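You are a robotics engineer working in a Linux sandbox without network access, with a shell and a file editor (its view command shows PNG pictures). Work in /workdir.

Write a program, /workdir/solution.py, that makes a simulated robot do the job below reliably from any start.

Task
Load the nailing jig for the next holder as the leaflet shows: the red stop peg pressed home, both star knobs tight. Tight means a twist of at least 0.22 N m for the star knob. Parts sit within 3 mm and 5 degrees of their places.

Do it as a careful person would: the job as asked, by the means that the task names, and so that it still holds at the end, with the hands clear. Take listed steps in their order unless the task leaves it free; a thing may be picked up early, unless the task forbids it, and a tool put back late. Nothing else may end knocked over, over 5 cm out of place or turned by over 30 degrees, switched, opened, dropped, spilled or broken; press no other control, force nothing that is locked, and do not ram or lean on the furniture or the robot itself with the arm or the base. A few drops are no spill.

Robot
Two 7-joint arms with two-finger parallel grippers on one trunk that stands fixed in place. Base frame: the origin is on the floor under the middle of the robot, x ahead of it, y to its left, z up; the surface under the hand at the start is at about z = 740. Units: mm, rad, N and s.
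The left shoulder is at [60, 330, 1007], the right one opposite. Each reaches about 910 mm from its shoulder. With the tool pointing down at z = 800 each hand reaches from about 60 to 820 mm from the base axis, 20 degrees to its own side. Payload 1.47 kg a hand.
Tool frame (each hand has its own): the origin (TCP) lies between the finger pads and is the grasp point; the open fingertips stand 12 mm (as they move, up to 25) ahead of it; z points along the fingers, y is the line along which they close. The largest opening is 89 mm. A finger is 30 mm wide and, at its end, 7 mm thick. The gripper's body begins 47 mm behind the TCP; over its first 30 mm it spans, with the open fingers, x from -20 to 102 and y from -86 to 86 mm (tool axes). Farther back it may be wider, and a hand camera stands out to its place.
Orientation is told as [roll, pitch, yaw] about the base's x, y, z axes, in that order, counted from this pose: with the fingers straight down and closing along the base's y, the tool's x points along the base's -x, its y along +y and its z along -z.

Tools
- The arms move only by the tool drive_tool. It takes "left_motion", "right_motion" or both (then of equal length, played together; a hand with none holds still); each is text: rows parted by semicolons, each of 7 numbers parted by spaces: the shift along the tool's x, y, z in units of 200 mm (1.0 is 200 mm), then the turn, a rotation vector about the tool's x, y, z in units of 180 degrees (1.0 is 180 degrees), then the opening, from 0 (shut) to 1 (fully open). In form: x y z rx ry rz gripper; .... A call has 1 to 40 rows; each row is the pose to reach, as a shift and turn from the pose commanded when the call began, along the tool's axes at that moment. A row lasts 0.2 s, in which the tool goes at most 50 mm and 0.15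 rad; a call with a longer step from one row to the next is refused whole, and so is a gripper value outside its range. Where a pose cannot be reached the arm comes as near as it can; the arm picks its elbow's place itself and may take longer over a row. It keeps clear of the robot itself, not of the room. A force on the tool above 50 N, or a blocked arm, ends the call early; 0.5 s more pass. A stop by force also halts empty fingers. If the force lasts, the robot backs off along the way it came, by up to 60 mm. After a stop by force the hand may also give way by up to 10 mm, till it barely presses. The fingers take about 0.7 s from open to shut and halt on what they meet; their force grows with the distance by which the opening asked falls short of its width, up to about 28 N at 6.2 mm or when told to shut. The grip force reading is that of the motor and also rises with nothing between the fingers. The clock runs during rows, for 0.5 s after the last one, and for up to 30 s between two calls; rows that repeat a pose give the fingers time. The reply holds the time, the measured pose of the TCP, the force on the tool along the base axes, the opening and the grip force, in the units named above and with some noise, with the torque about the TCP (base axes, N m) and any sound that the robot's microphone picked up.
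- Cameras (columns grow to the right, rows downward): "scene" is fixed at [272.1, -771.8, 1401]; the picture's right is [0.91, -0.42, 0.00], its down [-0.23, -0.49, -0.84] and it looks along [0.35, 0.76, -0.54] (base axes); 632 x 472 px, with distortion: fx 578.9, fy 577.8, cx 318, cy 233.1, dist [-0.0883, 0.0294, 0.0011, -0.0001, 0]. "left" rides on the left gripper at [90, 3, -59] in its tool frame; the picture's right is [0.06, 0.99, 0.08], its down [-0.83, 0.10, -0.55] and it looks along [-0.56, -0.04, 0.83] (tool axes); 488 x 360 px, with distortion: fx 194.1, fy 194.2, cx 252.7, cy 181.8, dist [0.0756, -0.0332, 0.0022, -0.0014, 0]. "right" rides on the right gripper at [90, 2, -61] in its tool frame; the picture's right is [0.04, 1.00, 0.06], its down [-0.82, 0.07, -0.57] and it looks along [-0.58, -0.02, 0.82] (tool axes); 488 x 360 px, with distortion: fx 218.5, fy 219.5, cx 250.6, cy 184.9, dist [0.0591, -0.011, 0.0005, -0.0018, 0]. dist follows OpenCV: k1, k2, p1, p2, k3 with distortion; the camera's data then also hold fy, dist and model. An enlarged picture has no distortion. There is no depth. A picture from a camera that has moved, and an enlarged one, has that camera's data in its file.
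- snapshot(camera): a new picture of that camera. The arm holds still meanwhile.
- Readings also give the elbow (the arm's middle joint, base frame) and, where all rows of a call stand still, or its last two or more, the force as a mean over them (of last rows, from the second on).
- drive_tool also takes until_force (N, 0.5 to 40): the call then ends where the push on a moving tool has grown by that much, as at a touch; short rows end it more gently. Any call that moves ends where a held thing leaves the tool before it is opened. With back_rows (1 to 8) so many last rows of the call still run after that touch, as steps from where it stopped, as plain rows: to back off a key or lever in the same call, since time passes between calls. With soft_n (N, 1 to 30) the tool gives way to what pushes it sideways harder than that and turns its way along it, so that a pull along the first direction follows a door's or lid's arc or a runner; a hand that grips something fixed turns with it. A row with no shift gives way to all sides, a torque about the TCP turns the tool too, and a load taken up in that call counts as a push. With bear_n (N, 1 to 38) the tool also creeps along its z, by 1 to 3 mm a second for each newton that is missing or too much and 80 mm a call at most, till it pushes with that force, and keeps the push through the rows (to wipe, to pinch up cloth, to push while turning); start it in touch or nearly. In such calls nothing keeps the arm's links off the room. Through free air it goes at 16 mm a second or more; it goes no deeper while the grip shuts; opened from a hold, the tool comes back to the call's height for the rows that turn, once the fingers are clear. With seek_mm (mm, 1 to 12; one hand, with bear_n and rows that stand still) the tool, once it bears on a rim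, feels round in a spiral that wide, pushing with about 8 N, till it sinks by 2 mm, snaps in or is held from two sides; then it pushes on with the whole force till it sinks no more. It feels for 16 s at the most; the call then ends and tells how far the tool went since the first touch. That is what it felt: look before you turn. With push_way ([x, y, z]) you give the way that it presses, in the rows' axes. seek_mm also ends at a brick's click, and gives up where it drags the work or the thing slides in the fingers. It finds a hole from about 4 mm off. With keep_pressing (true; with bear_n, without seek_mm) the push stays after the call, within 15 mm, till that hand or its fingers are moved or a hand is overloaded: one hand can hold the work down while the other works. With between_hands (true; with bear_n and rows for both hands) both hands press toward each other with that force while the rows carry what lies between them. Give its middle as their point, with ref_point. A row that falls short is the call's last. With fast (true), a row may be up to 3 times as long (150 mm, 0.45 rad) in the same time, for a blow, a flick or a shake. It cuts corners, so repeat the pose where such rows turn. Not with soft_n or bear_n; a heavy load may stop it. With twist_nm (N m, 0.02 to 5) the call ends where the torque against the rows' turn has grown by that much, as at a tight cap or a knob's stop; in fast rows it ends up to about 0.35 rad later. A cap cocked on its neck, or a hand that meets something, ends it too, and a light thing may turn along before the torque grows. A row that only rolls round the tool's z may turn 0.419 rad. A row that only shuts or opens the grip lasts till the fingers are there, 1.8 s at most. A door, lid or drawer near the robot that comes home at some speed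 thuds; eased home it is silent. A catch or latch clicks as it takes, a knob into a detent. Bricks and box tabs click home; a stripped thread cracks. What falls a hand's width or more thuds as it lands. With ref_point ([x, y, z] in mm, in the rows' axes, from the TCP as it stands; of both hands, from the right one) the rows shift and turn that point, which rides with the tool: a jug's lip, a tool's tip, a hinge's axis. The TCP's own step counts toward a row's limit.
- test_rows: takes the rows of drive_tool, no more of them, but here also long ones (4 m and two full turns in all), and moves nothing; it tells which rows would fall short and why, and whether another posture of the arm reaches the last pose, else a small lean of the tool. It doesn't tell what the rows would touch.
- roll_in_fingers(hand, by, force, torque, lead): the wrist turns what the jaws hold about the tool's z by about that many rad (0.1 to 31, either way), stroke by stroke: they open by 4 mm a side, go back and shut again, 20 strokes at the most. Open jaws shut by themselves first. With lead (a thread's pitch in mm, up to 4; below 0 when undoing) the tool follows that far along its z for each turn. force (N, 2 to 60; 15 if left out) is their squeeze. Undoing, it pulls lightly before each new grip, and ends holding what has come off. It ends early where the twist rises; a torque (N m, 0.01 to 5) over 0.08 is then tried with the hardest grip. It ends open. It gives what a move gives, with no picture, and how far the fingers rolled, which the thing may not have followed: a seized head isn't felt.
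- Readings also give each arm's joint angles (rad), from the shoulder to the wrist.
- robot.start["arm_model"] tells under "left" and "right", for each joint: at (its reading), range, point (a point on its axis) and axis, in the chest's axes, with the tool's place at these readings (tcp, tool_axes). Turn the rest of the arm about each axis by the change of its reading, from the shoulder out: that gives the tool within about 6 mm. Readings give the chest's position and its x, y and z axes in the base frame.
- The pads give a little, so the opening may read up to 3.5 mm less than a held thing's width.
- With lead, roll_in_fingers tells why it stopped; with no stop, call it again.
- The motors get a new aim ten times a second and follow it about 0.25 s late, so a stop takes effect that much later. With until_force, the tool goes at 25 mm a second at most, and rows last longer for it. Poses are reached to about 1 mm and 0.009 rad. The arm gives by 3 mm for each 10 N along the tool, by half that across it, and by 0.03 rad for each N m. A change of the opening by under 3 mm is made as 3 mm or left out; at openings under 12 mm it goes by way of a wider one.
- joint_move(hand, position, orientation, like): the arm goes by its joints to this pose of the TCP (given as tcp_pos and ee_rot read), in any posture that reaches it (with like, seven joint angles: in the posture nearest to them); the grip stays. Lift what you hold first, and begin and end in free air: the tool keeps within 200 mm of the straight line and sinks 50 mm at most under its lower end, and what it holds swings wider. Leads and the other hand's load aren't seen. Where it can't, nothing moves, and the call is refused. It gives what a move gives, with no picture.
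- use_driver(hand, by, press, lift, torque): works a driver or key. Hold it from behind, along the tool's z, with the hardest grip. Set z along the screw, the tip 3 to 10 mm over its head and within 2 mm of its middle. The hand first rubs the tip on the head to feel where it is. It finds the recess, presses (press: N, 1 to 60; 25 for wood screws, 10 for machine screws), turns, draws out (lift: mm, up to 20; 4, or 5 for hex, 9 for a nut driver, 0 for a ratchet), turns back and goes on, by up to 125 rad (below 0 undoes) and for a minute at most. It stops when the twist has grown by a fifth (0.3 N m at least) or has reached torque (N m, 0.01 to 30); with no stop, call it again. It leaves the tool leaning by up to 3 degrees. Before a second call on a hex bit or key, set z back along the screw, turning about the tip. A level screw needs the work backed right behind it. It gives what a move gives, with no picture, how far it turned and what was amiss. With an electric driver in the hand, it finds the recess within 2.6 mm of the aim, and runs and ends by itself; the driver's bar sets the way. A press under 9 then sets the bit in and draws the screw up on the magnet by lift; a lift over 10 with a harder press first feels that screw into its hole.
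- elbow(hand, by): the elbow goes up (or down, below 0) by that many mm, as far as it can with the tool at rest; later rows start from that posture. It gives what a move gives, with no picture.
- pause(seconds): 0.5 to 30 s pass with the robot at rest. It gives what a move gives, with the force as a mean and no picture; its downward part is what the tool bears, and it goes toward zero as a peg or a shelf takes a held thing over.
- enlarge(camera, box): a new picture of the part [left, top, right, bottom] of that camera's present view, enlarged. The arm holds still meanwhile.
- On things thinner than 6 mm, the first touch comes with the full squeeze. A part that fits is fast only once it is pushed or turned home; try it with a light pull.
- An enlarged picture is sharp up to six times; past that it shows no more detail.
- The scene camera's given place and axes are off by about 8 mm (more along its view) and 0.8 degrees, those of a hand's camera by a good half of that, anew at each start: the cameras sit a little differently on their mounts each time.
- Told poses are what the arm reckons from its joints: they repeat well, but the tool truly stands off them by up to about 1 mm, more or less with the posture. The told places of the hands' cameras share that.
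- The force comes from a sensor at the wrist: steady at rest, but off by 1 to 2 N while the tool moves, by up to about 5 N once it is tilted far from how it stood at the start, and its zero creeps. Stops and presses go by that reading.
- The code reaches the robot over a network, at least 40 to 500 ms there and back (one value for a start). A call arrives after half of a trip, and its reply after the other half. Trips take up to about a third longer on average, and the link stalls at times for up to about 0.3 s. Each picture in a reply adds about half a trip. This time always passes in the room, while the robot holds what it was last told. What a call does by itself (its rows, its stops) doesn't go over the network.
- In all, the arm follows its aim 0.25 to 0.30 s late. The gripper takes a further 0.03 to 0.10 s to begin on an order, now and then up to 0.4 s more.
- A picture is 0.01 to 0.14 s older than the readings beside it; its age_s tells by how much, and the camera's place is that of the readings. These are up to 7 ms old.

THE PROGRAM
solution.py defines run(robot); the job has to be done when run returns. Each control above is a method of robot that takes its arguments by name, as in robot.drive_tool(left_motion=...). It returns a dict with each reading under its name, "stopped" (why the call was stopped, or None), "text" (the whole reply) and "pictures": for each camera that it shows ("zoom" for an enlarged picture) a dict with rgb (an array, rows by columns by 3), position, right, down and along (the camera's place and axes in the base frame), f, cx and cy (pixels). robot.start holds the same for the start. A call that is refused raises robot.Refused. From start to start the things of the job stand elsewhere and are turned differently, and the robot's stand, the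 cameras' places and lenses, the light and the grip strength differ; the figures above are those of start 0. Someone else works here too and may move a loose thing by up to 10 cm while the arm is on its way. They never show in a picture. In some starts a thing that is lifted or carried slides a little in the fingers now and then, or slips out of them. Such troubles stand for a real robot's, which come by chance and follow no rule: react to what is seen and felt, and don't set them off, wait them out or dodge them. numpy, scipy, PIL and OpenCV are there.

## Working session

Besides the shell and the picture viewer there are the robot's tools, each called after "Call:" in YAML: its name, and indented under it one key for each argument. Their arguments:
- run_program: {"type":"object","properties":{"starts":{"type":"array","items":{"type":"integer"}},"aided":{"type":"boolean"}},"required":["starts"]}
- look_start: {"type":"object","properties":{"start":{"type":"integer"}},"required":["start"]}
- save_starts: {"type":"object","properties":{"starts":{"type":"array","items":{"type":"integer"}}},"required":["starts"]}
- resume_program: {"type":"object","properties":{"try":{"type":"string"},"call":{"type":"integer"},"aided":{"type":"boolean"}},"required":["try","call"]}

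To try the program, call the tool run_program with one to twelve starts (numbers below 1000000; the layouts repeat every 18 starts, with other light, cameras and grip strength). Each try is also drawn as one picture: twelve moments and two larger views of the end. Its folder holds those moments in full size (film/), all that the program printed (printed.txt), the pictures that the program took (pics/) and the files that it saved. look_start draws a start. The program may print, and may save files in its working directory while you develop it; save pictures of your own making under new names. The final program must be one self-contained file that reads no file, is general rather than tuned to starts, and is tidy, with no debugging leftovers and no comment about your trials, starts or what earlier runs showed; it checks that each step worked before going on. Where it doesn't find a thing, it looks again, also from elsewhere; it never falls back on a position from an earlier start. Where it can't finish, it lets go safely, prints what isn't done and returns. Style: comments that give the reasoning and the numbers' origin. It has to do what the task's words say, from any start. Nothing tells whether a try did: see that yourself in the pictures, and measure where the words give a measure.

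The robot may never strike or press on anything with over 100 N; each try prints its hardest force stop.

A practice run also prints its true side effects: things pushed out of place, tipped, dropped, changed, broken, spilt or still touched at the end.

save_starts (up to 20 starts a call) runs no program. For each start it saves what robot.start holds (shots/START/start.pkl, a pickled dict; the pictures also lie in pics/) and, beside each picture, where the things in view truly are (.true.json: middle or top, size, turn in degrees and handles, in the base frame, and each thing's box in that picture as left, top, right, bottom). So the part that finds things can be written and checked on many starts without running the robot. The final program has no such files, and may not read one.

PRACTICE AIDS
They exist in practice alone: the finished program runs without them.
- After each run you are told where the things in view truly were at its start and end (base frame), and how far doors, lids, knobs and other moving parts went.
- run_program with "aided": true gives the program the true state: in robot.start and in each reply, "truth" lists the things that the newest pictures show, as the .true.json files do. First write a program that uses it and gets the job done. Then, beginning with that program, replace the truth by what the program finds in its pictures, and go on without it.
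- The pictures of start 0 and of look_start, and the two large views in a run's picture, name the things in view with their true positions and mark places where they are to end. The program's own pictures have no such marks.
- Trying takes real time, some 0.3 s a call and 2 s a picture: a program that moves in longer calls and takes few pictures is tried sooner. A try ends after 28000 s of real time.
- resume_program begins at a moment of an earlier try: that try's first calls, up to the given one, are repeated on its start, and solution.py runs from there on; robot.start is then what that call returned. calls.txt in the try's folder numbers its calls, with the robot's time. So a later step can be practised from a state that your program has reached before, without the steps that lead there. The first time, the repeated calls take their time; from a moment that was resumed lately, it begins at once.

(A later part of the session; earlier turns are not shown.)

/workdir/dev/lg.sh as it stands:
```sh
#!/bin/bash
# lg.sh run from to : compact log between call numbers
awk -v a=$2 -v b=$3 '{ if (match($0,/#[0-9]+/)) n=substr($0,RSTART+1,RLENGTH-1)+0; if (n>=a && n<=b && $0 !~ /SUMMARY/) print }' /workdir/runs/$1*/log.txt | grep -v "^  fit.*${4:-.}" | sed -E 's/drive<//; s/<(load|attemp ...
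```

Call:
run_program:
  starts: [94,95,97,99,100,101,104,105,90,91,92,93]

```text
start 94: the program ran to its end; ended at 572 s after 272 calls; force stops 0; side effects: none; picture: runs/045_start94/film.png
truly, at the start (base frame, mm): side slat middle [673.0, 186.0, 771.0], turned -96.0 degrees; side slat middle [717.0, 180.0, 771.0], turned 84.0 degrees; tapered core middle [517.0, -302.0, 768.0], turned -135.0 degrees; face slat middle [628.0, 191.0, 788.0], turned 84.0 degrees; nail guide middle [709.0, -330.0, 753.0], turned -115.0 degrees; stop peg middle [532.0, 121.0, 796.0], turned 51.0 degrees; star knob middle [492.0, -40.0, 748.0], turned -114.0 degrees; star knob middle [514.0, -137.0, 748.0], turned -91.0 degrees; peg block middle [532.0, 121.0, 750.0], turned -124.0 degrees; slat stand middle [673.0, 185.0, 751.0], turned -96.0 degrees
truly, at the end (base frame, mm): side slat middle [714.0, -70.0, 807.0], turned -101.0 degrees; side slat middle [638.0, -63.0, 798.0], turned -92.0 degrees; tapered core middle [676.0, -67.0, 786.0], turned -96.0 degrees; face slat middle [676.0, -67.0, 834.0], turned -96.0 degrees; nail guide middle [709.0, -330.0, 753.0], turned -115.0 degrees; stop peg middle [532.0, 121.0, 796.0], turned 51.0 degrees; star knob middle [492.0, -40.0, 748.0], turned -114.0 degrees; star knob middle [514.0, -137.0, 748.0], turned -91.0 degrees; leaflet middle [945.0, -152.0, 863.0], turned -104.0 degrees; peg block middle [532.0, 121.0, 750.0], turned -124.0 degrees; slat stand middle [671.0, 186.0, 751.0], turned -97.0 degrees
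steps 5 calls 272 cpu 213 | DROP side | #101 SLIP at [674. 190. 915.] | #101 Could not seat the far side slat: it has slipped out of the fingers.

start 95: the program ran to its end; ended at 456 s after 270 calls; force stops 0; side effects: none; picture: runs/045_start95/film.png
truly, at the start (base frame, mm): side slat middle [701.0, 236.0, 771.0], turned -91.0 degrees; side slat middle [614.0, 238.0, 771.0], turned -91.0 degrees; tapered core middle [582.0, -315.0, 769.0], turned -107.0 degrees; face slat middle [657.0, 236.0, 788.0], turned -91.0 degrees; nail guide middle [720.0, -287.0, 754.0], turned -79.0 degrees; stop peg middle [486.0, 107.0, 796.0], turned 165.0 degrees; star knob middle [496.0, -23.0, 749.0], turned -81.0 degrees; star knob middle [479.0, -117.0, 749.0], turned -70.0 degrees; peg block middle [486.0, 107.0, 751.0], turned -126.0 degrees; slat stand middle [657.0, 236.0, 752.0], turned -91.0 degrees
truly, at the end (base frame, mm): side slat middle [627.0, -19.0, 807.0], turned -88.0 degrees; side slat middle [700.0, -23.0, 798.0], turned -97.0 degrees; tapered core middle [664.0, -21.0, 786.0], turned -93.0 degrees; face slat middle [664.0, -21.0, 833.0], turned -93.0 degrees; nail guide middle [720.0, -287.0, 754.0], turned -79.0 degrees; stop peg middle [486.0, 107.0, 796.0], turned 165.0 degrees; star knob middle [496.0, -23.0, 749.0], turned -81.0 degrees; star knob middle [479.0, -117.0, 749.0], turned -70.0 degrees; peg block middle [486.0, 107.0, 751.0], turned -126.0 degrees; leaflet middle [939.0, 56.0, 873.0], turned -89.0 degrees; slat stand middle [657.0, 236.0, 752.0], turned -91.0 degrees
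steps 5 calls 270 cpu 104 | DROP side | #101 SLIP at [702. 299. 924.] | #101 Could not seat the far side slat: it has slipped out of the fingers.

start 97: the program ran to its end; ended at 562 s after 270 calls; force stops 0; side effects: none; picture: runs/045_start97/film.png
truly, at the start (base frame, mm): side slat middle [566.0, 249.0, 776.0], turned -76.0 degrees; side slat middle [648.0, 267.0, 776.0], turned 104.0 degrees; tapered core middle [591.0, -217.0, 773.0], turned -92.0 degrees; face slat middle [607.0, 259.0, 792.0], turned 104.0 degrees; nail guide middle [723.0, -269.0, 759.0], turned -105.0 degrees; stop peg middle [522.0, 34.0, 799.0], turned -29.0 degrees; star knob middle [473.0, -39.0, 754.0], turned -80.0 degrees; star knob middle [497.0, -101.0, 754.0], turned -70.0 degrees; peg block middle [522.0, 34.0, 756.0], turned -64.0 degrees
truly, at the end (base frame, mm): side slat middle [642.0, -13.0, 810.0], turned -87.0 degrees; side slat middle [712.0, -16.0, 801.0], turned -96.0 degrees; tapered core middle [678.0, -15.0, 790.0], turned -92.0 degrees; face slat middle [677.0, -15.0, 835.0], turned -92.0 degrees; nail guide middle [723.0, -269.0, 759.0], turned -105.0 degrees; stop peg middle [522.0, 34.0, 799.0], turned -29.0 degrees; star knob middle [473.0, -39.0, 754.0], turned -80.0 degrees; star knob middle [497.0, -101.0, 754.0], turned -70.0 degrees; peg block middle [522.0, 34.0, 756.0], turned -64.0 degrees; leaflet middle [957.0, 16.0, 880.0], turned -84.0 degrees; slat stand middle [596.0, 256.0, 757.0], turned -77.0 degrees
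steps 5 calls 270 cpu 112 | DROP side | #101 SLIP at [565. 251. 922.] | #101 Could not seat the far side slat: it has slipped out of the fingers.

start 99: the program ran to its end; ended at 562 s after 274 calls; force stops 0; side effects: none; picture: runs/045_start99/film.png
truly, at the start (base frame, mm): side slat middle [653.0, 180.0, 776.0], turned -112.0 degrees; side slat middle [696.0, 161.0, 776.0], turned 68.0 degrees; tapered core middle [508.0, -288.0, 774.0], turned -95.0 degrees; face slat middle [611.0, 198.0, 795.0], turned 68.0 degrees; nail guide middle [657.0, -292.0, 758.0], turned -90.0 degrees; stop peg middle [511.0, 14.0, 803.0], turned 178.0 degrees; star knob middle [453.0, -52.0, 753.0], turned -105.0 degrees; star knob middle [422.0, -152.0, 753.0], turned -77.0 degrees; peg block middle [511.0, 14.0, 755.0], turned -107.0 degrees; slat stand middle [653.0, 179.0, 756.0], turned -112.0 degrees
truly, at the end (base frame, mm): side slat middle [609.0, -55.0, 814.0], turned -91.0 degrees; side slat middle [686.0, -65.0, 804.0], turned -100.0 degrees; tapered core middle [647.0, -60.0, 792.0], turned -96.0 degrees; face slat middle [648.0, -61.0, 842.0], turned -96.0 degrees; nail guide middle [657.0, -292.0, 758.0], turned -90.0 degrees; stop peg middle [511.0, 14.0, 803.0], turned 178.0 degrees; star knob middle [453.0, -52.0, 753.0], turned -105.0 degrees; star knob middle [422.0, -152.0, 753.0], turned -77.0 degrees; peg block middle [511.0, 14.0, 755.0], turned -107.0 degrees; leaflet middle [918.0, -34.0, 886.0], turned -91.0 degrees; slat stand middle [653.0, 180.0, 756.0], turned -113.0 degrees
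steps 5 calls 274 cpu 101 | DROP side | #101 SLIP at [654. 183. 920.] | #101 Could not seat the far side slat: it has slipped out of the fingers.

start 100: the program ran to its end; ended at 467 s after 272 calls; force stops 0; side effects: none; picture: runs/045_start100/film.png
truly, at the start (base frame, mm): side slat middle [610.0, 314.0, 772.0], turned -70.0 degrees; side slat middle [570.0, 299.0, 772.0], turned -70.0 degrees; tapered core middle [570.0, -253.0, 770.0], turned -66.0 degrees; face slat middle [650.0, 327.0, 789.0], turned -70.0 degrees; nail guide middle [756.0, -203.0, 756.0], turned -91.0 degrees; stop peg middle [486.0, 87.0, 797.0], turned 111.0 degrees; star knob middle [483.0, -18.0, 750.0], turned -104.0 degrees; star knob middle [548.0, -29.0, 750.0], turned -52.0 degrees; peg block middle [486.0, 87.0, 753.0], turned -60.0 degrees; slat stand middle [610.0, 313.0, 754.0], turned -70.0 degrees
truly, at the end (base frame, mm): side slat middle [689.0, 33.0, 798.0], turned -93.0 degrees; side slat middle [617.0, 32.0, 807.0], turned -83.0 degrees; tapered core middle [654.0, 32.0, 787.0], turned -88.0 degrees; face slat middle [654.0, 33.0, 833.0], turned -88.0 degrees; nail guide middle [756.0, -203.0, 756.0], turned -91.0 degrees; stop peg middle [486.0, 87.0, 797.0], turned 111.0 degrees; star knob middle [483.0, -18.0, 750.0], turned -104.0 degrees; star knob middle [548.0, -29.0, 750.0], turned -52.0 degrees; peg block middle [486.0, 87.0, 753.0], turned -60.0 degrees; leaflet middle [893.0, 112.0, 874.0], turned -90.0 degrees; slat stand middle [609.0, 313.0, 754.0], turned -69.0 degrees
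steps 5 calls 272 cpu 96 | DROP side | #101 SLIP at [571. 294. 917.] | #101 Could not seat the far side slat: it has slipped out of the fingers.

start 101: the program ran to its end; ended at 488 s after 271 calls; force stops 0; side effects: none; picture: runs/045_start101/film.png
truly, at the start (base frame, mm): side slat middle [596.0, 242.0, 767.0], turned 62.0 degrees; side slat middle [522.0, 283.0, 767.0], turned -118.0 degrees; tapered core middle [529.0, -230.0, 764.0], turned -102.0 degrees; face slat middle [559.0, 263.0, 783.0], turned 62.0 degrees; nail guide middle [707.0, -275.0, 750.0], turned -79.0 degrees; stop peg middle [460.0, 16.0, 790.0], turned 80.0 degrees; star knob middle [481.0, -39.0, 745.0], turned -71.0 degrees; star knob middle [449.0, -111.0, 745.0], turned -84.0 degrees; peg block middle [460.0, 16.0, 747.0], turned -84.0 degrees; slat stand middle [559.0, 263.0, 748.0], turned -118.0 degrees
truly, at the end (base frame, mm): side slat middle [695.0, -15.0, 792.0], turned -96.0 degrees; side slat middle [624.0, -12.0, 801.0], turned -87.0 degrees; tapered core middle [660.0, -13.0, 781.0], turned -92.0 degrees; face slat middle [660.0, -13.0, 826.0], turned -92.0 degrees; nail guide middle [707.0, -275.0, 750.0], turned -79.0 degrees; stop peg middle [460.0, 16.0, 790.0], turned 80.0 degrees; star knob middle [481.0, -39.0, 745.0], turned -71.0 degrees; star knob middle [449.0, -111.0, 745.0], turned -84.0 degrees; peg block middle [460.0, 16.0, 747.0], turned -84.0 degrees; leaflet middle [933.0, -23.0, 872.0], turned -86.0 degrees; slat stand middle [558.0, 263.0, 748.0], turned -118.0 degrees
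steps 5 calls 271 cpu 109 | DROP side | #101 SLIP at [522. 282. 914.] | #101 Could not seat the far side slat: it has slipped out of the fingers.

start 104: the program ran to its end; ended at 861 s after 432 calls; force stops 0; side effects: none; picture: runs/045_start104/film.png
truly, at the start (base frame, mm): side slat middle [657.0, 327.0, 779.0], turned 92.0 degrees; side slat middle [570.0, 326.0, 779.0], turned -88.0 degrees; tapered core middle [597.0, -176.0, 777.0], turned -82.0 degrees; face slat middle [613.0, 327.0, 796.0], turned 92.0 degrees; nail guide middle [760.0, -233.0, 762.0], turned -116.0 degrees; stop peg middle [532.0, 145.0, 804.0], turned -40.0 degrees; star knob middle [517.0, -16.0, 757.0], turned -78.0 degrees; star knob middle [484.0, -111.0, 757.0], turned -98.0 degrees; peg block middle [532.0, 145.0, 760.0], turned -43.0 degrees; slat stand middle [613.0, 327.0, 761.0], turned -88.0 degrees
truly, at the end (base frame, mm): side slat middle [639.0, 52.0, 806.0], turned -81.0 degrees; side slat middle [711.0, 56.0, 806.0], turned -90.0 degrees; tapered core middle [675.0, 54.0, 794.0], turned -86.0 degrees; face slat middle [674.0, 53.0, 841.0], turned -86.0 degrees; nail guide middle [760.0, -233.0, 762.0], turned -116.0 degrees; stop peg middle [532.0, 145.0, 804.0], turned -40.0 degrees; star knob middle [517.0, -16.0, 757.0], turned -78.0 degrees; star knob middle [484.0, -111.0, 757.0], turned -98.0 degrees; peg block middle [532.0, 145.0, 760.0], turned -43.0 degrees; leaflet middle [934.0, 162.0, 885.0], turned -89.0 degrees; slat stand middle [612.0, 327.0, 761.0], turned -89.0 degrees
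steps 5 calls 432 cpu 164 | DROP side | #101 SLIP at [656. 332. 921.] | #101 Could not seat the far side slat: it has slipped out of the fingers. | #211 Could not seat the near side slat: no hand can get at it as it lies. | #234 Could not seat the near side slat: no hand can get at it as it lies. | #256 Could not seat the near side slat: no hand can get at it as it lies. | #277 Could not seat the near side slat: no hand can get at it as it lies. | #315 Could not seat the near side slat: it has slid too far for the grip that the other hand meant to take. | #373 SLIP at [ 652. -107.  903.] | #373 Could not seat the face slat: it has slipped out of the fingers.

start 105: the program ran to its end; ended at 959 s after 485 calls; force stops 0; side effects: none; picture: runs/045_start105/film.png
truly, at the start (base frame, mm): side slat middle [682.0, 247.0, 778.0], turned -111.0 degrees; side slat middle [604.0, 278.0, 778.0], turned -111.0 degrees; tapered core middle [526.0, -290.0, 776.0], turned -93.0 degrees; face slat middle [642.0, 261.0, 795.0], turned -111.0 degrees; nail guide middle [703.0, -281.0, 762.0], turned -59.0 degrees; stop peg middle [482.0, 89.0, 802.0], turned 84.0 degrees; star knob middle [500.0, -30.0, 757.0], turned -133.0 degrees; star knob middle [483.0, -99.0, 757.0], turned -98.0 degrees; peg block middle [482.0, 89.0, 759.0], turned -103.0 degrees; slat stand middle [642.0, 262.0, 760.0], turned -111.0 degrees
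truly, at the end (base frame, mm): side slat middle [637.0, -29.0, 804.0], turned -88.0 degrees; side slat middle [706.0, -32.0, 804.0], turned -97.0 degrees; tapered core middle [671.0, -31.0, 793.0], turned -93.0 degrees; face slat middle [672.0, -31.0, 838.0], turned -92.0 degrees; nail guide middle [703.0, -281.0, 762.0], turned -59.0 degrees; stop peg middle [482.0, 89.0, 802.0], turned 84.0 degrees; star knob middle [500.0, -30.0, 757.0], turned -133.0 degrees; star knob middle [483.0, -99.0, 757.0], turned -98.0 degrees; peg block middle [482.0, 89.0, 759.0], turned -103.0 degrees; leaflet middle [944.0, 20.0, 892.0], turned -99.0 degrees; slat stand middle [642.0, 262.0, 760.0], turned -111.0 degrees
steps 5 calls 485 cpu 191 | DROP side | #101 SLIP at [682. 248. 928.] | #101 Could not seat the far side slat: it has slipped out of the fingers. | #124 Could not seat the far side slat: a pose is out of the left arm's reach. | #183 Could not seat the far side slat: the far side slat is not in its seat. | #260 SLIP at [678. 241. 947.] | #260 Could not seat the near side slat: it has slipped out of the fingers. | #340 Could not seat the near side slat: no hand can get at it as it lies. | #363 Could not seat the near side slat: no hand can get at it as it lies. | #384 Could not seat the near side slat: no hand can get at it as it lies.

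start 90: the program ran to its end; ended at 482 s after 271 calls; force stops 0; side effects: none; picture: runs/045_start90/film.png
truly, at the start (base frame, mm): side slat middle [616.0, 279.0, 772.0], turned -78.0 degrees; side slat middle [572.0, 270.0, 772.0], turned -78.0 degrees; tapered core middle [560.0, -251.0, 769.0], turned -83.0 degrees; face slat middle [661.0, 287.0, 790.0], turned -78.0 degrees; nail guide middle [689.0, -293.0, 754.0], turned -99.0 degrees; stop peg middle [476.0, 114.0, 797.0], turned 86.0 degrees; star knob middle [465.0, 6.0, 748.0], turned -91.0 degrees; star knob middle [467.0, -121.0, 748.0], turned -114.0 degrees; peg block middle [476.0, 114.0, 751.0], turned -60.0 degrees; slat stand middle [616.0, 279.0, 752.0], turned -78.0 degrees
truly, at the end (base frame, mm): side slat middle [690.0, -6.0, 799.0], turned -97.0 degrees; side slat middle [614.0, -2.0, 809.0], turned -87.0 degrees; tapered core middle [653.0, -4.0, 787.0], turned -92.0 degrees; face slat middle [653.0, -4.0, 836.0], turned -92.0 degrees; nail guide middle [689.0, -293.0, 754.0], turned -99.0 degrees; stop peg middle [476.0, 114.0, 797.0], turned 86.0 degrees; star knob middle [465.0, 6.0, 748.0], turned -91.0 degrees; star knob middle [467.0, -121.0, 748.0], turned -114.0 degrees; leaflet middle [900.0, -38.0, 880.0], turned -96.0 degrees; peg block middle [476.0, 114.0, 751.0], turned -60.0 degrees; slat stand middle [616.0, 279.0, 752.0], turned -78.0 degrees
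steps 5 calls 271 cpu 96 | DROP side | #101 SLIP at [572. 267. 920.] | #101 Could not seat the far side slat: it has slipped out of the fingers.

start 91: the program ran to its end; ended at 513 s after 274 calls; force stops 0; side effects: none; picture: runs/045_start91/film.png
truly, at the start (base frame, mm): side slat middle [597.0, 304.0, 772.0], turned -70.0 degrees; side slat middle [638.0, 318.0, 772.0], turned 110.0 degrees; tapered core middle [535.0, -209.0, 769.0], turned -56.0 degrees; face slat middle [556.0, 289.0, 789.0], turned 110.0 degrees; nail guide middle [708.0, -209.0, 755.0], turned -99.0 degrees; stop peg middle [509.0, 168.0, 796.0], turned -156.0 degrees; star knob middle [491.0, -23.0, 750.0], turned -94.0 degrees; star knob middle [506.0, -111.0, 750.0], turned -90.0 degrees; peg block middle [509.0, 168.0, 752.0], turned -61.0 degrees
truly, at the end (base frame, mm): side slat middle [708.0, 31.0, 798.0], turned -93.0 degrees; side slat middle [635.0, 30.0, 807.0], turned -84.0 degrees; tapered core middle [671.0, 30.0, 787.0], turned -89.0 degrees; face slat middle [671.0, 30.0, 833.0], turned -89.0 degrees; nail guide middle [708.0, -209.0, 755.0], turned -99.0 degrees; stop peg middle [509.0, 168.0, 796.0], turned -156.0 degrees; star knob middle [491.0, -23.0, 750.0], turned -94.0 degrees; star knob middle [506.0, -111.0, 750.0], turned -90.0 degrees; peg block middle [509.0, 168.0, 752.0], turned -61.0 degrees; leaflet middle [952.0, 6.0, 878.0], turned -103.0 degrees; slat stand middle [597.0, 303.0, 753.0], turned -70.0 degrees
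steps 5 calls 274 cpu 98 | DROP side | #102 SLIP at [636. 321. 916.] | #102 Could not seat the far side slat: it has slipped out of the fingers.

start 92: the program ran to its end; ended at 505 s after 290 calls; force stops 0; side effects: none; picture: runs/045_start92/film.png
truly, at the start (base frame, mm): side slat middle [583.0, 296.0, 774.0], turned -87.0 degrees; side slat middle [539.0, 294.0, 774.0], turned -87.0 degrees; tapered core middle [518.0, -234.0, 771.0], turned -81.0 degrees; face slat middle [628.0, 297.0, 791.0], turned -87.0 degrees; nail guide middle [727.0, -285.0, 756.0], turned -84.0 degrees; stop peg middle [482.0, 123.0, 799.0], turned -17.0 degrees; star knob middle [482.0, -19.0, 751.0], turned -91.0 degrees; star knob middle [604.0, -230.0, 751.0], turned -105.0 degrees; peg block middle [482.0, 123.0, 753.0], turned -126.0 degrees; slat stand middle [583.0, 295.0, 754.0], turned -87.0 degrees
truly, at the end (base frame, mm): side slat middle [694.0, 11.0, 801.0], turned -94.0 degrees; side slat middle [620.0, 11.0, 810.0], turned -84.0 degrees; tapered core middle [657.0, 11.0, 789.0], turned -90.0 degrees; face slat middle [658.0, 11.0, 837.0], turned -89.0 degrees; nail guide middle [727.0, -285.0, 756.0], turned -84.0 degrees; stop peg middle [482.0, 123.0, 799.0], turned -17.0 degrees; star knob middle [482.0, -19.0, 751.0], turned -91.0 degrees; star knob middle [604.0, -230.0, 751.0], turned -105.0 degrees; peg block middle [482.0, 123.0, 753.0], turned -126.0 degrees; leaflet middle [934.0, 7.0, 885.0], turned -88.0 degrees; slat stand middle [576.0, 295.0, 754.0], turned -86.0 degrees
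steps 5 calls 290 cpu 115 | DROP side | #101 SLIP at [539. 289. 917.] | #101 Could not seat the far side slat: it has slipped out of the fingers. | #225 Could not seat the face slat: it is no longer where it was.

start 93: the program ran to its end; ended at 566 s after 269 calls; force stops 0; side effects: none; picture: runs/045_start93/film.png
truly, at the start (base frame, mm): side slat middle [676.0, 308.0, 765.0], turned 84.0 degrees; side slat middle [590.0, 319.0, 765.0], turned -96.0 degrees; tapered core middle [480.0, -187.0, 763.0], turned -73.0 degrees; face slat middle [633.0, 314.0, 783.0], turned 84.0 degrees; nail guide middle [719.0, -225.0, 749.0], turned -78.0 degrees; stop peg middle [533.0, 88.0, 790.0], turned -179.0 degrees; star knob middle [440.0, -23.0, 743.0], turned -46.0 degrees; star knob middle [597.0, -178.0, 743.0], turned -61.0 degrees; peg block middle [533.0, 88.0, 746.0], turned -55.0 degrees
truly, at the end (base frame, mm): side slat middle [692.0, 26.0, 792.0], turned -93.0 degrees; side slat middle [621.0, 26.0, 801.0], turned -84.0 degrees; tapered core middle [656.0, 26.0, 780.0], turned -89.0 degrees; face slat middle [656.0, 25.0, 827.0], turned -89.0 degrees; nail guide middle [719.0, -225.0, 749.0], turned -78.0 degrees; stop peg middle [533.0, 88.0, 790.0], turned -179.0 degrees; star knob middle [440.0, -23.0, 743.0], turned -46.0 degrees; star knob middle [597.0, -178.0, 743.0], turned -61.0 degrees; peg block middle [533.0, 88.0, 746.0], turned -55.0 degrees; leaflet middle [900.0, -10.0, 860.0], turned -89.0 degrees; slat stand middle [630.0, 314.0, 747.0], turned -98.0 degrees
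steps 5 calls 269 cpu 97 | DROP side | #101 SLIP at [589. 317. 912.] | #101 Could not seat the far side slat: it has slipped out of the fingers.
```

```bash
cd /workdir/dev; W=170 ./lg.sh 045_start105 114 262 | grep -v "go<scour" | grep -vE "open_to|park|GAUGE|sight rack" | cut -c1-170
```

```text
 see #114 scour side 0.74 at [603. 277.5 781.9] yaw -111.1 moved [0.19 0.44 0.77] [0.16 0.12 -0.16] 
 see #114 scour face 0.84 at [642.2 262. 793.6] yaw -110.9 moved [-0.22 -0.03 0.43] [0.04 0.3 -0.16] 
 see #114 scour side 0.87 at [681.2 246.2 781.6] yaw -111.0 moved [681.17 246.22 781.63] [-55.05 85.64 -81.76] 
 see #116 is_there side 0.88 at [681.2 246.3 781.6] yaw -111.0 moved [0.12 -0.04 0.02] [-7.95 -126.79 -127.51] 
 #118 t227 r swing<travel<visit<review [652.2 -32.4 948.5] yaw -10.1 tilt 0.1 F [-0.4 -0.2 -0.5] op 43.9 
 see #121 examine core 0.68 at [672.4 -32.8 765.9] yaw -92.5 moved [0.05 -0.01 0.05] [-0.07 0. 0.01] 
 EXAMINE #121 core (array([0.13, 0.31, 0.11]), '0.3')
 WAY straight ('left', 'cost 1.8', 'w 7.0 op 17.0', 'tips', array([0.9, 13.8, 0.]), 'tilt 13 yaw -111') cpu 2.7
 WAY straight None cpu 0.1
 #123 t242 l swing<travel<pick<_dpick [607. 288.7 910.9] yaw -110.9 tilt 12.9 F [0. -0.1 0.] op 0.0 
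Could not seat the far side slat: a pose is out of the left arm's reach.
 #125 t246 l recover<run [606.7 288.8 910.2] yaw -110.8 tilt 12.9 F [0.1 -0.2 0.] op 16.9 {'seconds': 1.5} 
 #126 t249 l go<recover [610.6 299.7 959.4] yaw -110.8 tilt 12.8 F [0. -0.3 -0.2] op 16.9 uf10 
== step 2 seat the far side slat call #126 cpu 47
 #127 t250 l go<travel<visit [609.9 280.7 959.2] yaw -110.8 tilt 12.8 F [0.2 0.1 0.] op 16.9 
 #128 t253 l swing<travel<visit<survey [479.4 252. 1059.6] yaw -24.8 tilt 0.0 F [0.1 0.1 -0.1] op 16.9 
 #129 t255 l go<travel<visit [479.8 270.2 1059.9] yaw -25.0 tilt 0.1 F [0.1 0.3 -0.2] op 16.9 uf8 
 see #135 find_racked side 0.85 at [603.6 277.4 780.9] yaw -110.9 moved [0.14 -0.43 0.37] [-1.79 0.09 0.06] 
 see #135 find_racked face 0.33 at [601.3 281.3 794.2] yaw -110.4 moved [-2.63 -0.16 3.93] [8.02 0.63 0.14] 
 see #135 find_racked face 0.83 at [642.2 261.9 793.1] yaw -111.0 moved [0.85 -0.95 0.77] [-1.69 0.02 0.03] 
 see #135 find_racked side 0.89 at [681.7 246. 780.9] yaw -110.9 moved [1.5 -0.2 0.25] [-1.84 0.13 0.01] 
 WAY straight None cpu 0.1
 WAY straight ('right', 'cost 5.0', 'w 7.0 op 31.0', 'tips', array([70.7, 9.4, 0.]), 'tilt 17 yaw -111') cpu 6.7
 #137 t273 r swing<travel<pick<_dpick [573.8 193.8 910.7] yaw -111.4 tilt 17.2 F [0. 0. -0.2] op 43.9 
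 #139 t280 r go<size_up<pick [497.8 223. 913.2] yaw -111.5 tilt 17.2 F [-0.1 0.2 -0.3] op 31.0 uf8 
 #141 t283 r go<size_up<pick [574.1 193.5 910.8] yaw -111.5 tilt 17.2 F [-0.2 0.2 -0.5] op 31.0 
 see #143 sight side 0.87 at [603.6 275.9 781.9] yaw -111.0 moved [1.36 1.07 -0.56] [-0.42 -0.06 -0.2] 
 #144 t287 r go<take<pick [574.9 191.8 843.4] yaw -111.6 tilt 17.4 F [-0.5 0.1 0.2] op 31.0 uf5 
 see #146 sight side 0.69 at [603.6 275.9 781.7] yaw -110.8 moved [0.03 -0.12 -0.01] [0.16 0.18 0.] 
 #147 t289 r go<take<pick [574.6 193.6 839.3] yaw -111.0 tilt 17.2 F [-0.7 -0.2 0.2] op 31.0 uf5 
 #148 t292 r feel<take<pick [576.8 201.9 810.] yaw -111.0 tilt 17.2 F [0. 0. -0.5] op 31.0 uf5 
 #150 t297 r go<pick<_dpick [576.9 201.8 850.4] yaw -111.5 tilt 17.2 F [-0.1 -0.1 -1.1] op 6.8 uf35 
 WAY placing ('right', 'cost 5.0', 'w 7.0 op 23.0', 'tips', array([70.7, 9.4, 0.]), 'tilt 10 yaw -98') cpu 0.1
 #151 t299 r go<travel<visit [577.3 201.3 938.5] yaw -111.1 tilt 17.5 F [-0.8 0. -0.6] op 6.8 
 #152 t300 r swing<travel<visit<lower [698. -108.1 956.5] yaw -97.4 tilt 10.1 F [-0.2 -0.5 -0.9] op 6.8 
 see #156 measure side 0.69 at [707.5 -34.5 920.4] yaw -97.4 moved [0.43 1.99 -0.75] [0.27 -0.36 0.2] 
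 #157 t309 r go<lower [697.7 -107.2 881.4] yaw -97.4 tilt 10.1 F [-0.2 -0.1 -0.3] op 6.8 uf5 
 see #161 measure side 0.79 at [707.5 -34. 844.5] yaw -97.5 moved [0.14 -0.66 -0.13] [0.36 -0.05 0.04] 
 #162 t314 r go<lower [698. -107.1 883.] yaw -97.5 tilt 10.4 F [-0.6 0.1 -0.2] op 6.8 uf5 
 #163 t320 r feel<lower [697.5 -110.2 848.2] yaw -97.7 tilt 9.9 F [-0.7 -2.6 -0.2] op 6.8 uf5 r26 TOUCH
 #164 t322 r go<lower [698.1 -108.7 853.5] yaw -97.6 tilt 10.1 F [-0.4 0.3 -0.5] op 6.8 
 #165 t324 r go<lower [697.8 -106.3 881.] yaw -97.6 tilt 10.4 F [0.3 0.2 -0.4] op 6.8 uf5 
 see #169 measure side 0.76 at [707.7 -32.7 847.9] yaw -97.8 moved [-0.22 3.47 -0.25] [0.15 -0.16 -2.71] 
 #170 t330 r go<lower [698.4 -104.4 882.3] yaw -97.5 tilt 7.9 F [-0.4 0.1 -0.7] op 6.8 uf5 
 #171 t337 r feel<lower [698.8 -104.4 846.1] yaw -97.5 tilt 8.0 F [-0.4 0.1 0.3] op 6.8 uf5 r28 TOUCH
 #173 t341 r go<release [699.1 -109.6 885.8] yaw -97.5 tilt 7.7 F [-0.2 0.2 -0.5] op 22.7 
 see #177 examine side 0.46 at [707. -30.9 809.6] yaw -97.3 moved [-1.06 -0.22 1.48] [0.44 0.24 -1.02] 
 EXAMINE #177 far side slat (array([-3.36, 3.33, 0.71]), '2.3')
 #178 t346 r go<travel<visit [698.5 -109.7 909.9] yaw -97.5 tilt 7.7 F [-0.3 0.4 -0.1] op 22.7 
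 #179 t349 r swing<travel<visit<confirm [652.2 -32.7 948.9] yaw -10.1 tilt 0.1 F [-0.8 0.6 -0.4] op 22.7 
 see #183 examine side 0.63 at [707.4 -29.4 813.9] yaw -98.2 moved [-0.99 3.32 -0.24] [-1.12 -0.91 -2.67] 
 EXAMINE #183 far side slat (array([-3.99, 7.19, 0.4]), '5.7')
Could not seat the far side slat: the far side slat is not in its seat.
 #184 t355 l recover<run [450.2 250.5 1070.2] yaw -44.9 tilt 28.0 F [0.7 0.6 -0.1] op 16.9 {'seconds': 1.5} 
 #185 t358 r go<recover [652. -32.8 998.8] yaw -10.2 tilt 0.1 F [0. 0.1 -0.5] op 22.7 uf10 
== step 2 seat the far side slat call #185 cpu 73
 WAY straight ('right', 'cost 1.4', 'w 7.0 op 23.0', 'tips', array([0.2, 3.9, 0.]), 'tilt 6 yaw 82') cpu 0.3
 #186 t365 r swing<travel<pick<_dpick [706.6 -35.8 909.9] yaw 82.4 tilt 5.7 F [-0.4 -0.1 -0.2] op 22.7 
 #188 t370 r go<size_up<pick [626.8 -24.8 910.3] yaw 82.5 tilt 5.7 F [-0.6 -0.6 -0.1] op 22.7 uf8 
 #190 t372 r go<size_up<pick [706.4 -35.4 909.9] yaw 82.5 tilt 5.7 F [-0.2 -0.1 0.1] op 22.7 
 see #192 sight side 0.74 at [707.1 -29.2 814.7] yaw -97.4 moved [-0.33 0.39 0.41] [-0.1 0.29 -0.18] 
 #193 t375 r go<take<pick [706.1 -35.7 877.7] yaw 82.4 tilt 5.8 F [-0.4 0. -0.2] op 22.7 uf5 
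 see #195 sight side 0.76 at [706.9 -29.3 814.9] yaw -97.4 moved [0.04 0.15 0.16] [-0.05 0.07 -0.06] 
 #196 t377 r go<take<pick [705.2 -35.1 872.8] yaw 82.4 tilt 5.8 F [-0.3 0.7 -0.5] op 22.7 uf5 
 #197 t380 r feel<take<pick [706.7 -32.4 843.3] yaw 82.4 tilt 5.8 F [-0.4 0.2 -0.2] op 22.7 uf5 
 #199 t384 r go<pick<_dpick [706.2 -32.4 882.7] yaw 82.4 tilt 5.8 F [-0.5 -0.3 -0.9] op 6.8 uf35 
 WAY placing ('right', 'cost 1.4', 'w 7.0 op 23.0', 'tips', array([0.2, 3.9, 0.]), 'tilt 0 yaw 83') cpu 0.1
 #200 t386 r go<travel<visit [706.4 -32.4 939.9] yaw 82.4 tilt 5.8 F [-0.3 0.4 -1.1] op 6.8 
 #201 t388 r swing<travel<visit<lower [693.1 -40.6 945.1] yaw 82.5 tilt 0.1 F [-0.7 -0.6 -0.6] op 6.8 
 see #205 measure side 0.67 at [692.8 -41.8 905.4] yaw -97.6 moved [0.83 -11.08 0.11] [0.07 -0.39 -0.02] 
 #206 t394 r go<lower [692.9 -39.6 939.] yaw 82.5 tilt 0.1 F [0. 0. -0.6] op 6.8 uf5 
 #207 t398 r go<lower [707.3 -33. 884.2] yaw 82.6 tilt 0.1 F [-0.6 0.3 -0.5] op 6.8 uf5 
 see #211 measure side 0.66 at [707. -34. 844.2] yaw -97.5 moved [-0.22 -0.31 0.02] [-0.06 0.02 -0.17] 
 #212 t403 r go<lower [707.2 -32.9 884.2] yaw 82.6 tilt 0.1 F [-0.7 0. -0.9] op 6.8 uf5 
 #213 t409 r feel<lower [707.7 -32.7 855.4] yaw 82.6 tilt 0.3 F [-0.4 -0.2 0.] op 6.8 uf5 r24 TOUCH
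 #214 t411 r go<lower [707.6 -32.9 862.7] yaw 82.6 tilt 0.5 F [0. -0.1 -0.4] op 6.8 
 #215 t412 r go<lower [706.1 -32.6 885.1] yaw 82.6 tilt 0.6 F [-0.1 0.4 -0.9] op 6.8 uf5 
 see #219 measure side 0.63 at [705.6 -34.9 839.7] yaw -97.6 moved [0.38 -5.52 -0.02] [0.13 -0.01 0.69] 
 #220 t418 r go<lower [705.7 -32.6 891.9] yaw 82.6 tilt 0.2 F [-0.1 0. -0.7] op 6.8 uf5 
 #221 t425 r feel<lower [708. -32.8 855.4] yaw 82.6 tilt 0.3 F [-0.8 -0.8 -0.1] op 6.8 uf5 r28 TOUCH
 #222 t426 r go<lower [708. -32.5 860.9] yaw 82.6 tilt 0.2 F [-0.7 -0.5 -0.9] op 6.8 
 #223 t428 r go<lower [706.8 -32.5 890.6] yaw 83.1 tilt 0.5 F [-0.7 0.2 -0.3] op 6.8 uf5 
 see #227 measure side 0.66 at [706.4 -33.3 843.7] yaw -97.0 moved [-0.63 -1.39 0.2] [-0.43 0.08 -0.2] 
 #228 t434 r go<lower [708.2 -31.9 892.6] yaw 82.6 tilt 0.5 F [-0.4 -0.5 -0.6] op 6.8 uf5 
 #229 t439 r feel<lower [707.9 -32.8 862.1] yaw 82.7 tilt 0.4 F [-1.9 0.2 -0.8] op 6.8 uf5 r22 TOUCH
 #230 t440 r go<lower [708.1 -31.6 868.7] yaw 82.7 tilt 0.4 F [-2.9 0.4 0.] op 6.8 
 #231 t442 r go<lower [708.1 -33.6 892.7] yaw 82.6 tilt 0.3 F [-0.8 -0.5 -0.5] op 6.8 uf5 
 see #235 measure side 0.61 at [707.6 -34.6 845.5] yaw -97.5 moved [-0.08 -0.37 0.22] [-0.64 -0.06 0.08] 
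 #236 t448 r go<lower [705.8 -32.4 891.3] yaw 82.6 tilt 1.0 F [-0.6 0. -0.5] op 6.8 uf5 
 #237 t454 r feel<lower [706.6 -32.7 855.3] yaw 82.6 tilt 1.0 F [-0.4 0.1 0.4] op 6.8 uf5 r28 TOUCH
 #239 t458 r go<release [705.7 -33.4 894.6] yaw 82.6 tilt 1.0 F [-0.8 -0.1 -0.4] op 22.7 
 see #243 examine side 0.71 at [706.5 -33.5 807.9] yaw -97.5 moved [-0.25 -0.42 -0.09] [0.47 0.03 -0.1] 
 EXAMINE #243 far side slat (array([-0.19, 0.63, 0.41]), '0.4')
== step 3 seat the near side slat call #243 cpu 93
 WAY straight None cpu 0.1
 WAY roundabout ('left', 'cost 1.2', 'w 7.0 op 31.0', 'tips', array([0.9, -13.8, 0.]), 'tilt 7 yaw -111') cpu 10.9
 #246 t480 l swing<travel<pick<_dpick [678.7 237.1 909.6] yaw -111.2 tilt 7.2 F [-0.2 0.2 -0.1] op 16.9 
 #248 t485 l go<size_up<pick [603.5 266.4 910.] yaw -111.1 tilt 7.2 F [-0.2 0.2 0.4] op 31.0 uf8 
 #250 t488 l go<size_up<pick [678.2 237.3 909.] yaw -111.1 tilt 7.2 F [-0.2 -0.2 0.1] op 31.0 
 see #252 sight side 0.79 at [680.5 245.8 781.8] yaw -110.9 moved [0.77 -0.25 -0.42] [-0.12 -0.02 0.25] 
 #253 t491 l go<take<pick [677.7 237.4 854.8] yaw -111.1 tilt 7.4 F [-0.2 -0.1 0.3] op 31.0 uf5 
 see #255 sight side 0.84 at [680.5 245.3 781.9] yaw -110.9 moved [0.46 -0.12 0.14] [0.16 -0.02 -0.11] 
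 #256 t493 l go<take<pick [677.7 237.2 849.7] yaw -111.1 tilt 7.4 F [-0.4 0.3 0.3] op 31.0 uf5 
 #257 t497 l feel<take<pick [678.6 240.8 820.2] yaw -110.9 tilt 7.3 F [-0.4 -0.1 0.1] op 31.0 uf5 
 #259 t501 l go<pick<_dpick [678.4 240.7 860.6] yaw -110.9 tilt 7.3 F [-0.3 0. -0.1] op 6.8 uf35 
 #260 RAISED drive_tool None [678.5 240.9 947.3] it has slipped out of the fingers
Could not seat the near side slat: it has slipped out of the fingers.
 #261 t509 l recover<run [678.5 240.9 947.3] yaw -110.9 tilt 7.3 F [-0.5 0.1 -0.1] op 0.0 {'seconds': 1.5} 
 #262 t512 l go<recover [676.4 234.7 996.6] yaw -110.9 tilt 7.3 F [-0.2 0.3 -0.3] op 0.0 uf10 
== step 3 seat the near side slat call #262 cpu 109
```

```bash
cd /workdir/dev; W=170 ./lg.sh 045_start104 160 385 | grep -v "go<scour" | grep -E "is_there|Could|WAY|shove|feel<|EXAM|RAISED" | cut -c1-150; echo;  W=170 ./lg.sh 045_start105 262 420 | grep -v "go<scour" | grep -E "is_there|Could|WAY|shove|feel<|EXAM|RAISED" | cut -c1-150
```

```text
 #169 t323 l feel<take<pick [612.7 283. 845.7] yaw -89.2 tilt 0.8 F [0. 0.5 -0.2] op 31.7 uf5 
 #184 t350 r feel<take<hand_over [547.9 -10.7 937.7] yaw -7.0 tilt 49.0 F [0.1 0.4 0.7] op 88.7 uf5 
 #191 RAISED joint_move [642.9488052434997, -159.99925449103642, 936.5986947141046] [548.5 -10.3 974.4] it found no way there; nothing moved
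 #195 t387 r feel<put_down<clear [643.5 -159.8 767.9] yaw 0.1 tilt 10.1 F [0. -0.1 1.] op 78.5 uf4 r31 TOUCH
 see #211 is_there face 0.69 at [619.7 -160.2 751.7] yaw -0.1 moved [0.13 0.08 0.2] [0.5 -1.34 -179.96] 
Could not seat the near side slat: no hand can get at it as it lies.
 see #227 is_there side 0.66 at [686.7 328.4 768.4] yaw 92.4 moved [-0.12 -0.07 0.06] [1.49 46.52 173.87] 
 WAY straight None cpu 0.1
 WAY roundabout None cpu 5.2
 #228 t458 l swing<travel<visit<shove [645.3 323.5 909.3] yaw -57.8 tilt 0.2 F [0.3 0.1 0.1] op 21.6 
 #229 t459 l open_to<shove<fetch [645.2 323.3 909.2] yaw -57.8 tilt 0.2 F [0.2 0.2 0.1] op 0.0 
 #230 t463 l go<shove<fetch [644.2 323.7 829.] yaw -57.8 tilt 0.2 F [0.3 0.1 0.] op 0.0 uf4 
 #231 t467 l feel<shove<fetch [644.9 323.6 804.] yaw -57.8 tilt 0.2 F [0.2 0.2 0.2] op 0.0 uf2 
 #232 t468 l go<shove<fetch [645. 323.5 804.1] yaw -57.8 tilt 0.2 F [0. 0.3 0.2] op 0.0 
 #233 t474 l feel<shove<fetch [701.7 326.7 804.6] yaw -57.8 tilt 0.2 F [0. 0.1 0.] op 0.0 uf4 
 #234 t476 l go<shove<fetch [701.6 326.2 864.4] yaw -57.8 tilt 0.2 F [0. 0.1 0.1] op 0.0 
Could not seat the near side slat: no hand can get at it as it lies.
 see #249 is_there side 0.77 at [698.1 329.5 764.4] yaw 92.2 moved [-0.31 -0.12 0.01] [1.52 33.97 176.73] 
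 WAY straight None cpu 0.1
 WAY roundabout None cpu 3.8
 #250 t515 l swing<travel<visit<shove [655.1 324.9 908.5] yaw -57.7 tilt 0.1 F [0.5 0.2 -0.1] op 0.0 
 #251 t516 l open_to<shove<fetch [655.2 325. 908.5] yaw -57.8 tilt 0.1 F [0.2 0.2 -0.1] op 0.0 
 #252 t520 l go<shove<fetch [654.3 324.4 822.4] yaw -57.8 tilt 0.1 F [0.4 0.2 -0.1] op 0.0 uf4 
 #253 t524 l feel<shove<fetch [655. 324.2 797.1] yaw -57.8 tilt 0.1 F [0.4 0.1 0.4] op 0.0 uf2 
 #254 t525 l go<shove<fetch [655.1 324.3 797.4] yaw -57.8 tilt 0.1 F [0.2 0. 0.2] op 0.0 
 #255 t530 l feel<shove<fetch [696.8 326.3 797.1] yaw -57.8 tilt 0.1 F [0.4 0. 0.2] op 0.0 uf4 
 #256 t532 l go<shove<fetch [696.5 326.7 857.4] yaw -57.8 tilt 0.1 F [-0.1 0. -0.3] op 0.0 
Could not seat the near side slat: no hand can get at it as it lies.
 see #271 is_there side 0.77 at [705.5 329.4 752.1] yaw 92.8 moved [-0.15 0.63 -0.94] [-1.21 3.68 -179.93] 
 WAY straight None cpu 0.1
 WAY roundabout None cpu 0.3
 #272 t565 l swing<travel<visit<shove [705.2 329.2 908.8] yaw -45.0 tilt 0.1 F [0.4 -0.1 0.] op 0.0 
 #273 t566 l open_to<shove<fetch [705.2 329.2 908.9] yaw -45.0 tilt 0.1 F [0.4 0.1 0.1] op 0.0 
 #274 t571 l go<shove<fetch [705.1 329.2 807.9] yaw -45.0 tilt 0.2 F [0.2 0.4 -0.3] op 0.0 uf4 
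 #275 t576 l feel<shove<fetch [705.8 329. 780.4] yaw -45.0 tilt 0.2 F [0.1 0.1 0.3] op 0.0 uf2 r20 TOUCH
 #276 t577 l go<shove<fetch [721. 330.4 780.4] yaw -45.0 tilt 0.2 F [-2.2 0.1 6.] op 0.0 {'bear_n': 5, 'push_way': [-0.0, 0.003999989333341866, 0.9999
 #277 t580 l go<shove<fetch [719.9 330.1 836.6] yaw -45.0 tilt 0.1 F [0.4 0.1 -0.4] op 0.0 
Could not seat the near side slat: no hand can get at it as it lies.
 see #293 is_there side 0.61 at [718.9 330.5 753.6] yaw 98.5 moved [-0.15 -0.11 -0.2] [0.36 1.06 -179.9] 
 WAY straight None cpu 0.1
 WAY roundabout ('left', 'cost 5.6', 'w 60.6 op 70.6', 'tips', array([-45. , 0. , 2.1]), 'tilt 1 yaw -82') cpu 7.7
 #302 t632 l feel<take<pick [726.5 286.1 771.1] yaw -81.5 tilt 0.6 F [0.4 0.4 0.] op 70.7 uf5 
Could not seat the near side slat: it has slid too far for the grip that the other hand meant to take.
 #333 t698 r feel<take<hand_over [535.6 -21.3 939.3] yaw -9.9 tilt 50.0 F [0. 0.5 0.1] op 30.8 uf5 
 WAY placing ('right', 'cost 0.2', 'w 7.2 op 23.2', 'tips', array([0.3, 4.5, 0.]), 'tilt 20 yaw -81') cpu 0.1
 #340 RAISED joint_move [639.485431674165, 42.55267480572787, 972.4706582825279] [535.5 -21.3 964.3] it found no way there; nothing moved
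 #353 t739 r feel<lower [640.2 42.1 837.4] yaw -81.0 tilt 20.6 F [0. 0.3 0.7] op 7.2 uf5 r28 TOUCH
 EXAMINE #359 near side slat (array([0.34, 0.47, -0.58]), '0.5')
 WAY straight ('right', 'cost 3.1', 'w 80.3 op 88.8', 'tips', array([10. , 0. , -0.6]), 'tilt 10 yaw 0') cpu 1.6
 #369 t764 r feel<take<pick [632.9 -160.4 766.2] yaw 0.3 tilt 10.0 F [0. 0. 0.] op 88.7 uf5 
 WAY placing ('right', 'cost 3.1', 'w 80.3 op 88.8', 'tips', array([10. , 0. , -0.6]), 'tilt 10 yaw -86') cpu 0.0
 #373 RAISED joint_move [675.1735716895523, 40.415447895137035, 904.0542845363317] [652.1 -107.4 903.3] it has slipped out of the fingers
Could not seat the face slat: it has slipped out of the fingers.

 see #275 is_there side 0.62 at [715.3 232.1 764.] yaw -106.9 moved [0.19 -0.09 -0.06] [3.11 45.34 -174.11] 
 EXAMINE #281 far side slat (array([0.02, 0.56, 0.36]), '0.5')
 EXAMINE #284 core (array([-0.02, -0.29, 0.16]), '0.1')
 WAY straight None cpu 0.1
 WAY roundabout None cpu 0.5
 WAY straight None cpu 0.1
 WAY roundabout ('left', 'cost 2.3', 'w 7.0 op 31.0', 'tips', array([-46.5, 20.6, 0.]), 'tilt 1 yaw -111') cpu 12.5
 #299 t592 l feel<take<pick [657.2 303.1 842.4] yaw -110.9 tilt 0.9 F [-0.1 0.1 0.3] op 31.0 uf5 
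 #315 t620 r feel<take<hand_over [527.3 -9.2 929.9] yaw -176.0 tilt 45.6 F [-0.5 -0.1 -0.1] op 88.9 uf5 
 #324 t651 r feel<put_down<clear [510.6 -253.7 766.3] yaw -90.1 tilt 0.1 F [-0.3 0.2 0.] op 77.8 uf4 r32 TOUCH
 see #340 is_there face 0.65 at [510.5 -239.3 752.5] yaw -90.3 moved [0.08 -0.23 -0.03] [-0.71 1.38 -179.82] 
Could not seat the near side slat: no hand can get at it as it lies.
 see #356 is_there side 0.60 at [715. 232.3 764.1] yaw -106.9 moved [0.33 -0.01 0.1] [3.02 -45.22 174.17] 
 WAY straight None cpu 0.1
 WAY roundabout None cpu 0.4
 #357 t711 l swing<travel<visit<shove [674.4 247.6 909.1] yaw -47.1 tilt 0.2 F [-0.1 -0.4 -0.2] op 21.2 
 #358 t712 l open_to<shove<fetch [674.4 247.8 908.2] yaw -47.2 tilt 0.2 F [-0.1 0.1 0.1] op 0.0 
 #359 t717 l go<shove<fetch [674.3 247.6 824.2] yaw -47.2 tilt 0.1 F [0. 0.2 -0.1] op 0.0 uf4 
 #360 t721 l feel<shove<fetch [674.8 247.6 798.7] yaw -46.7 tilt 0.1 F [-0.2 -0.1 0.] op 0.0 uf2 
 #361 t722 l go<shove<fetch [674.9 247.5 799.1] yaw -46.7 tilt 0.2 F [-0.1 0. 0.] op 0.0 
 #362 t726 l feel<shove<fetch [714.6 235.4 799.2] yaw -46.7 tilt 0.1 F [-0.1 -0.3 -0.4] op 0.0 uf4 
 #363 t728 l go<shove<fetch [714.8 234.6 859.1] yaw -46.7 tilt 0.2 F [-0.1 0. -0.2] op 0.0 
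Could not seat the near side slat: no hand can get at it as it lies.
 see #378 is_there side 0.61 at [731.1 228.7 752.5] yaw -109.0 moved [-0.34 0.33 0.74] [-0.35 -1.18 -179.93] 
 WAY straight None cpu 0.1
 WAY roundabout None cpu 0.5
 #379 t760 l swing<travel<visit<shove [717.7 190.7 908.2] yaw -60.1 tilt 0.0 F [-0.4 -0.3 0.1] op 0.0 
 #380 t761 l open_to<shove<fetch [717.7 190.7 908.1] yaw -60.2 tilt 0.0 F [-0.3 -0.2 0.] op 0.0 
 #381 t766 l go<shove<fetch [718.3 191.1 805.7] yaw -60.2 tilt 0.0 F [-0.1 -0.3 0.1] op 0.0 uf4 
 #382 t771 l feel<shove<fetch [718.2 190.9 780.2] yaw -60.2 tilt 0.0 F [-0.4 -0.3 0.3] op 0.0 uf2 r20 TOUCH
 #383 t772 l go<shove<fetch [732.6 186. 780.3] yaw -60.2 tilt 0.1 F [-2.6 0.7 5.] op 0.0 {'bear_n': 5, 'push_way': [-0.0, -0.0, 1.0]} 
 #384 t774 l go<shove<fetch [732.2 186. 836.7] yaw -60.2 tilt 0.0 F [-0.2 -0.1 -0.3] op 0.0 
Could not seat the near side slat: no hand can get at it as it lies.
 see #400 is_there side 0.64 at [745.5 224.3 752.] yaw -108.9 moved [-0.07 -0.08 -0.67] [0.69 -1.91 -179.91] 
 WAY straight None cpu 0.1
 WAY roundabout ('left', 'cost 1.3', 'w 52.3 op 68.3', 'tips', array([10., 0., -2.]), 'tilt 1 yaw -109') cpu 8.9
 #409 t827 l feel<take<pick [741.6 213.6 771.9] yaw -108.7 tilt 0.8 F [-0.2 -0.2 0.2] op 68.0 uf5 
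```

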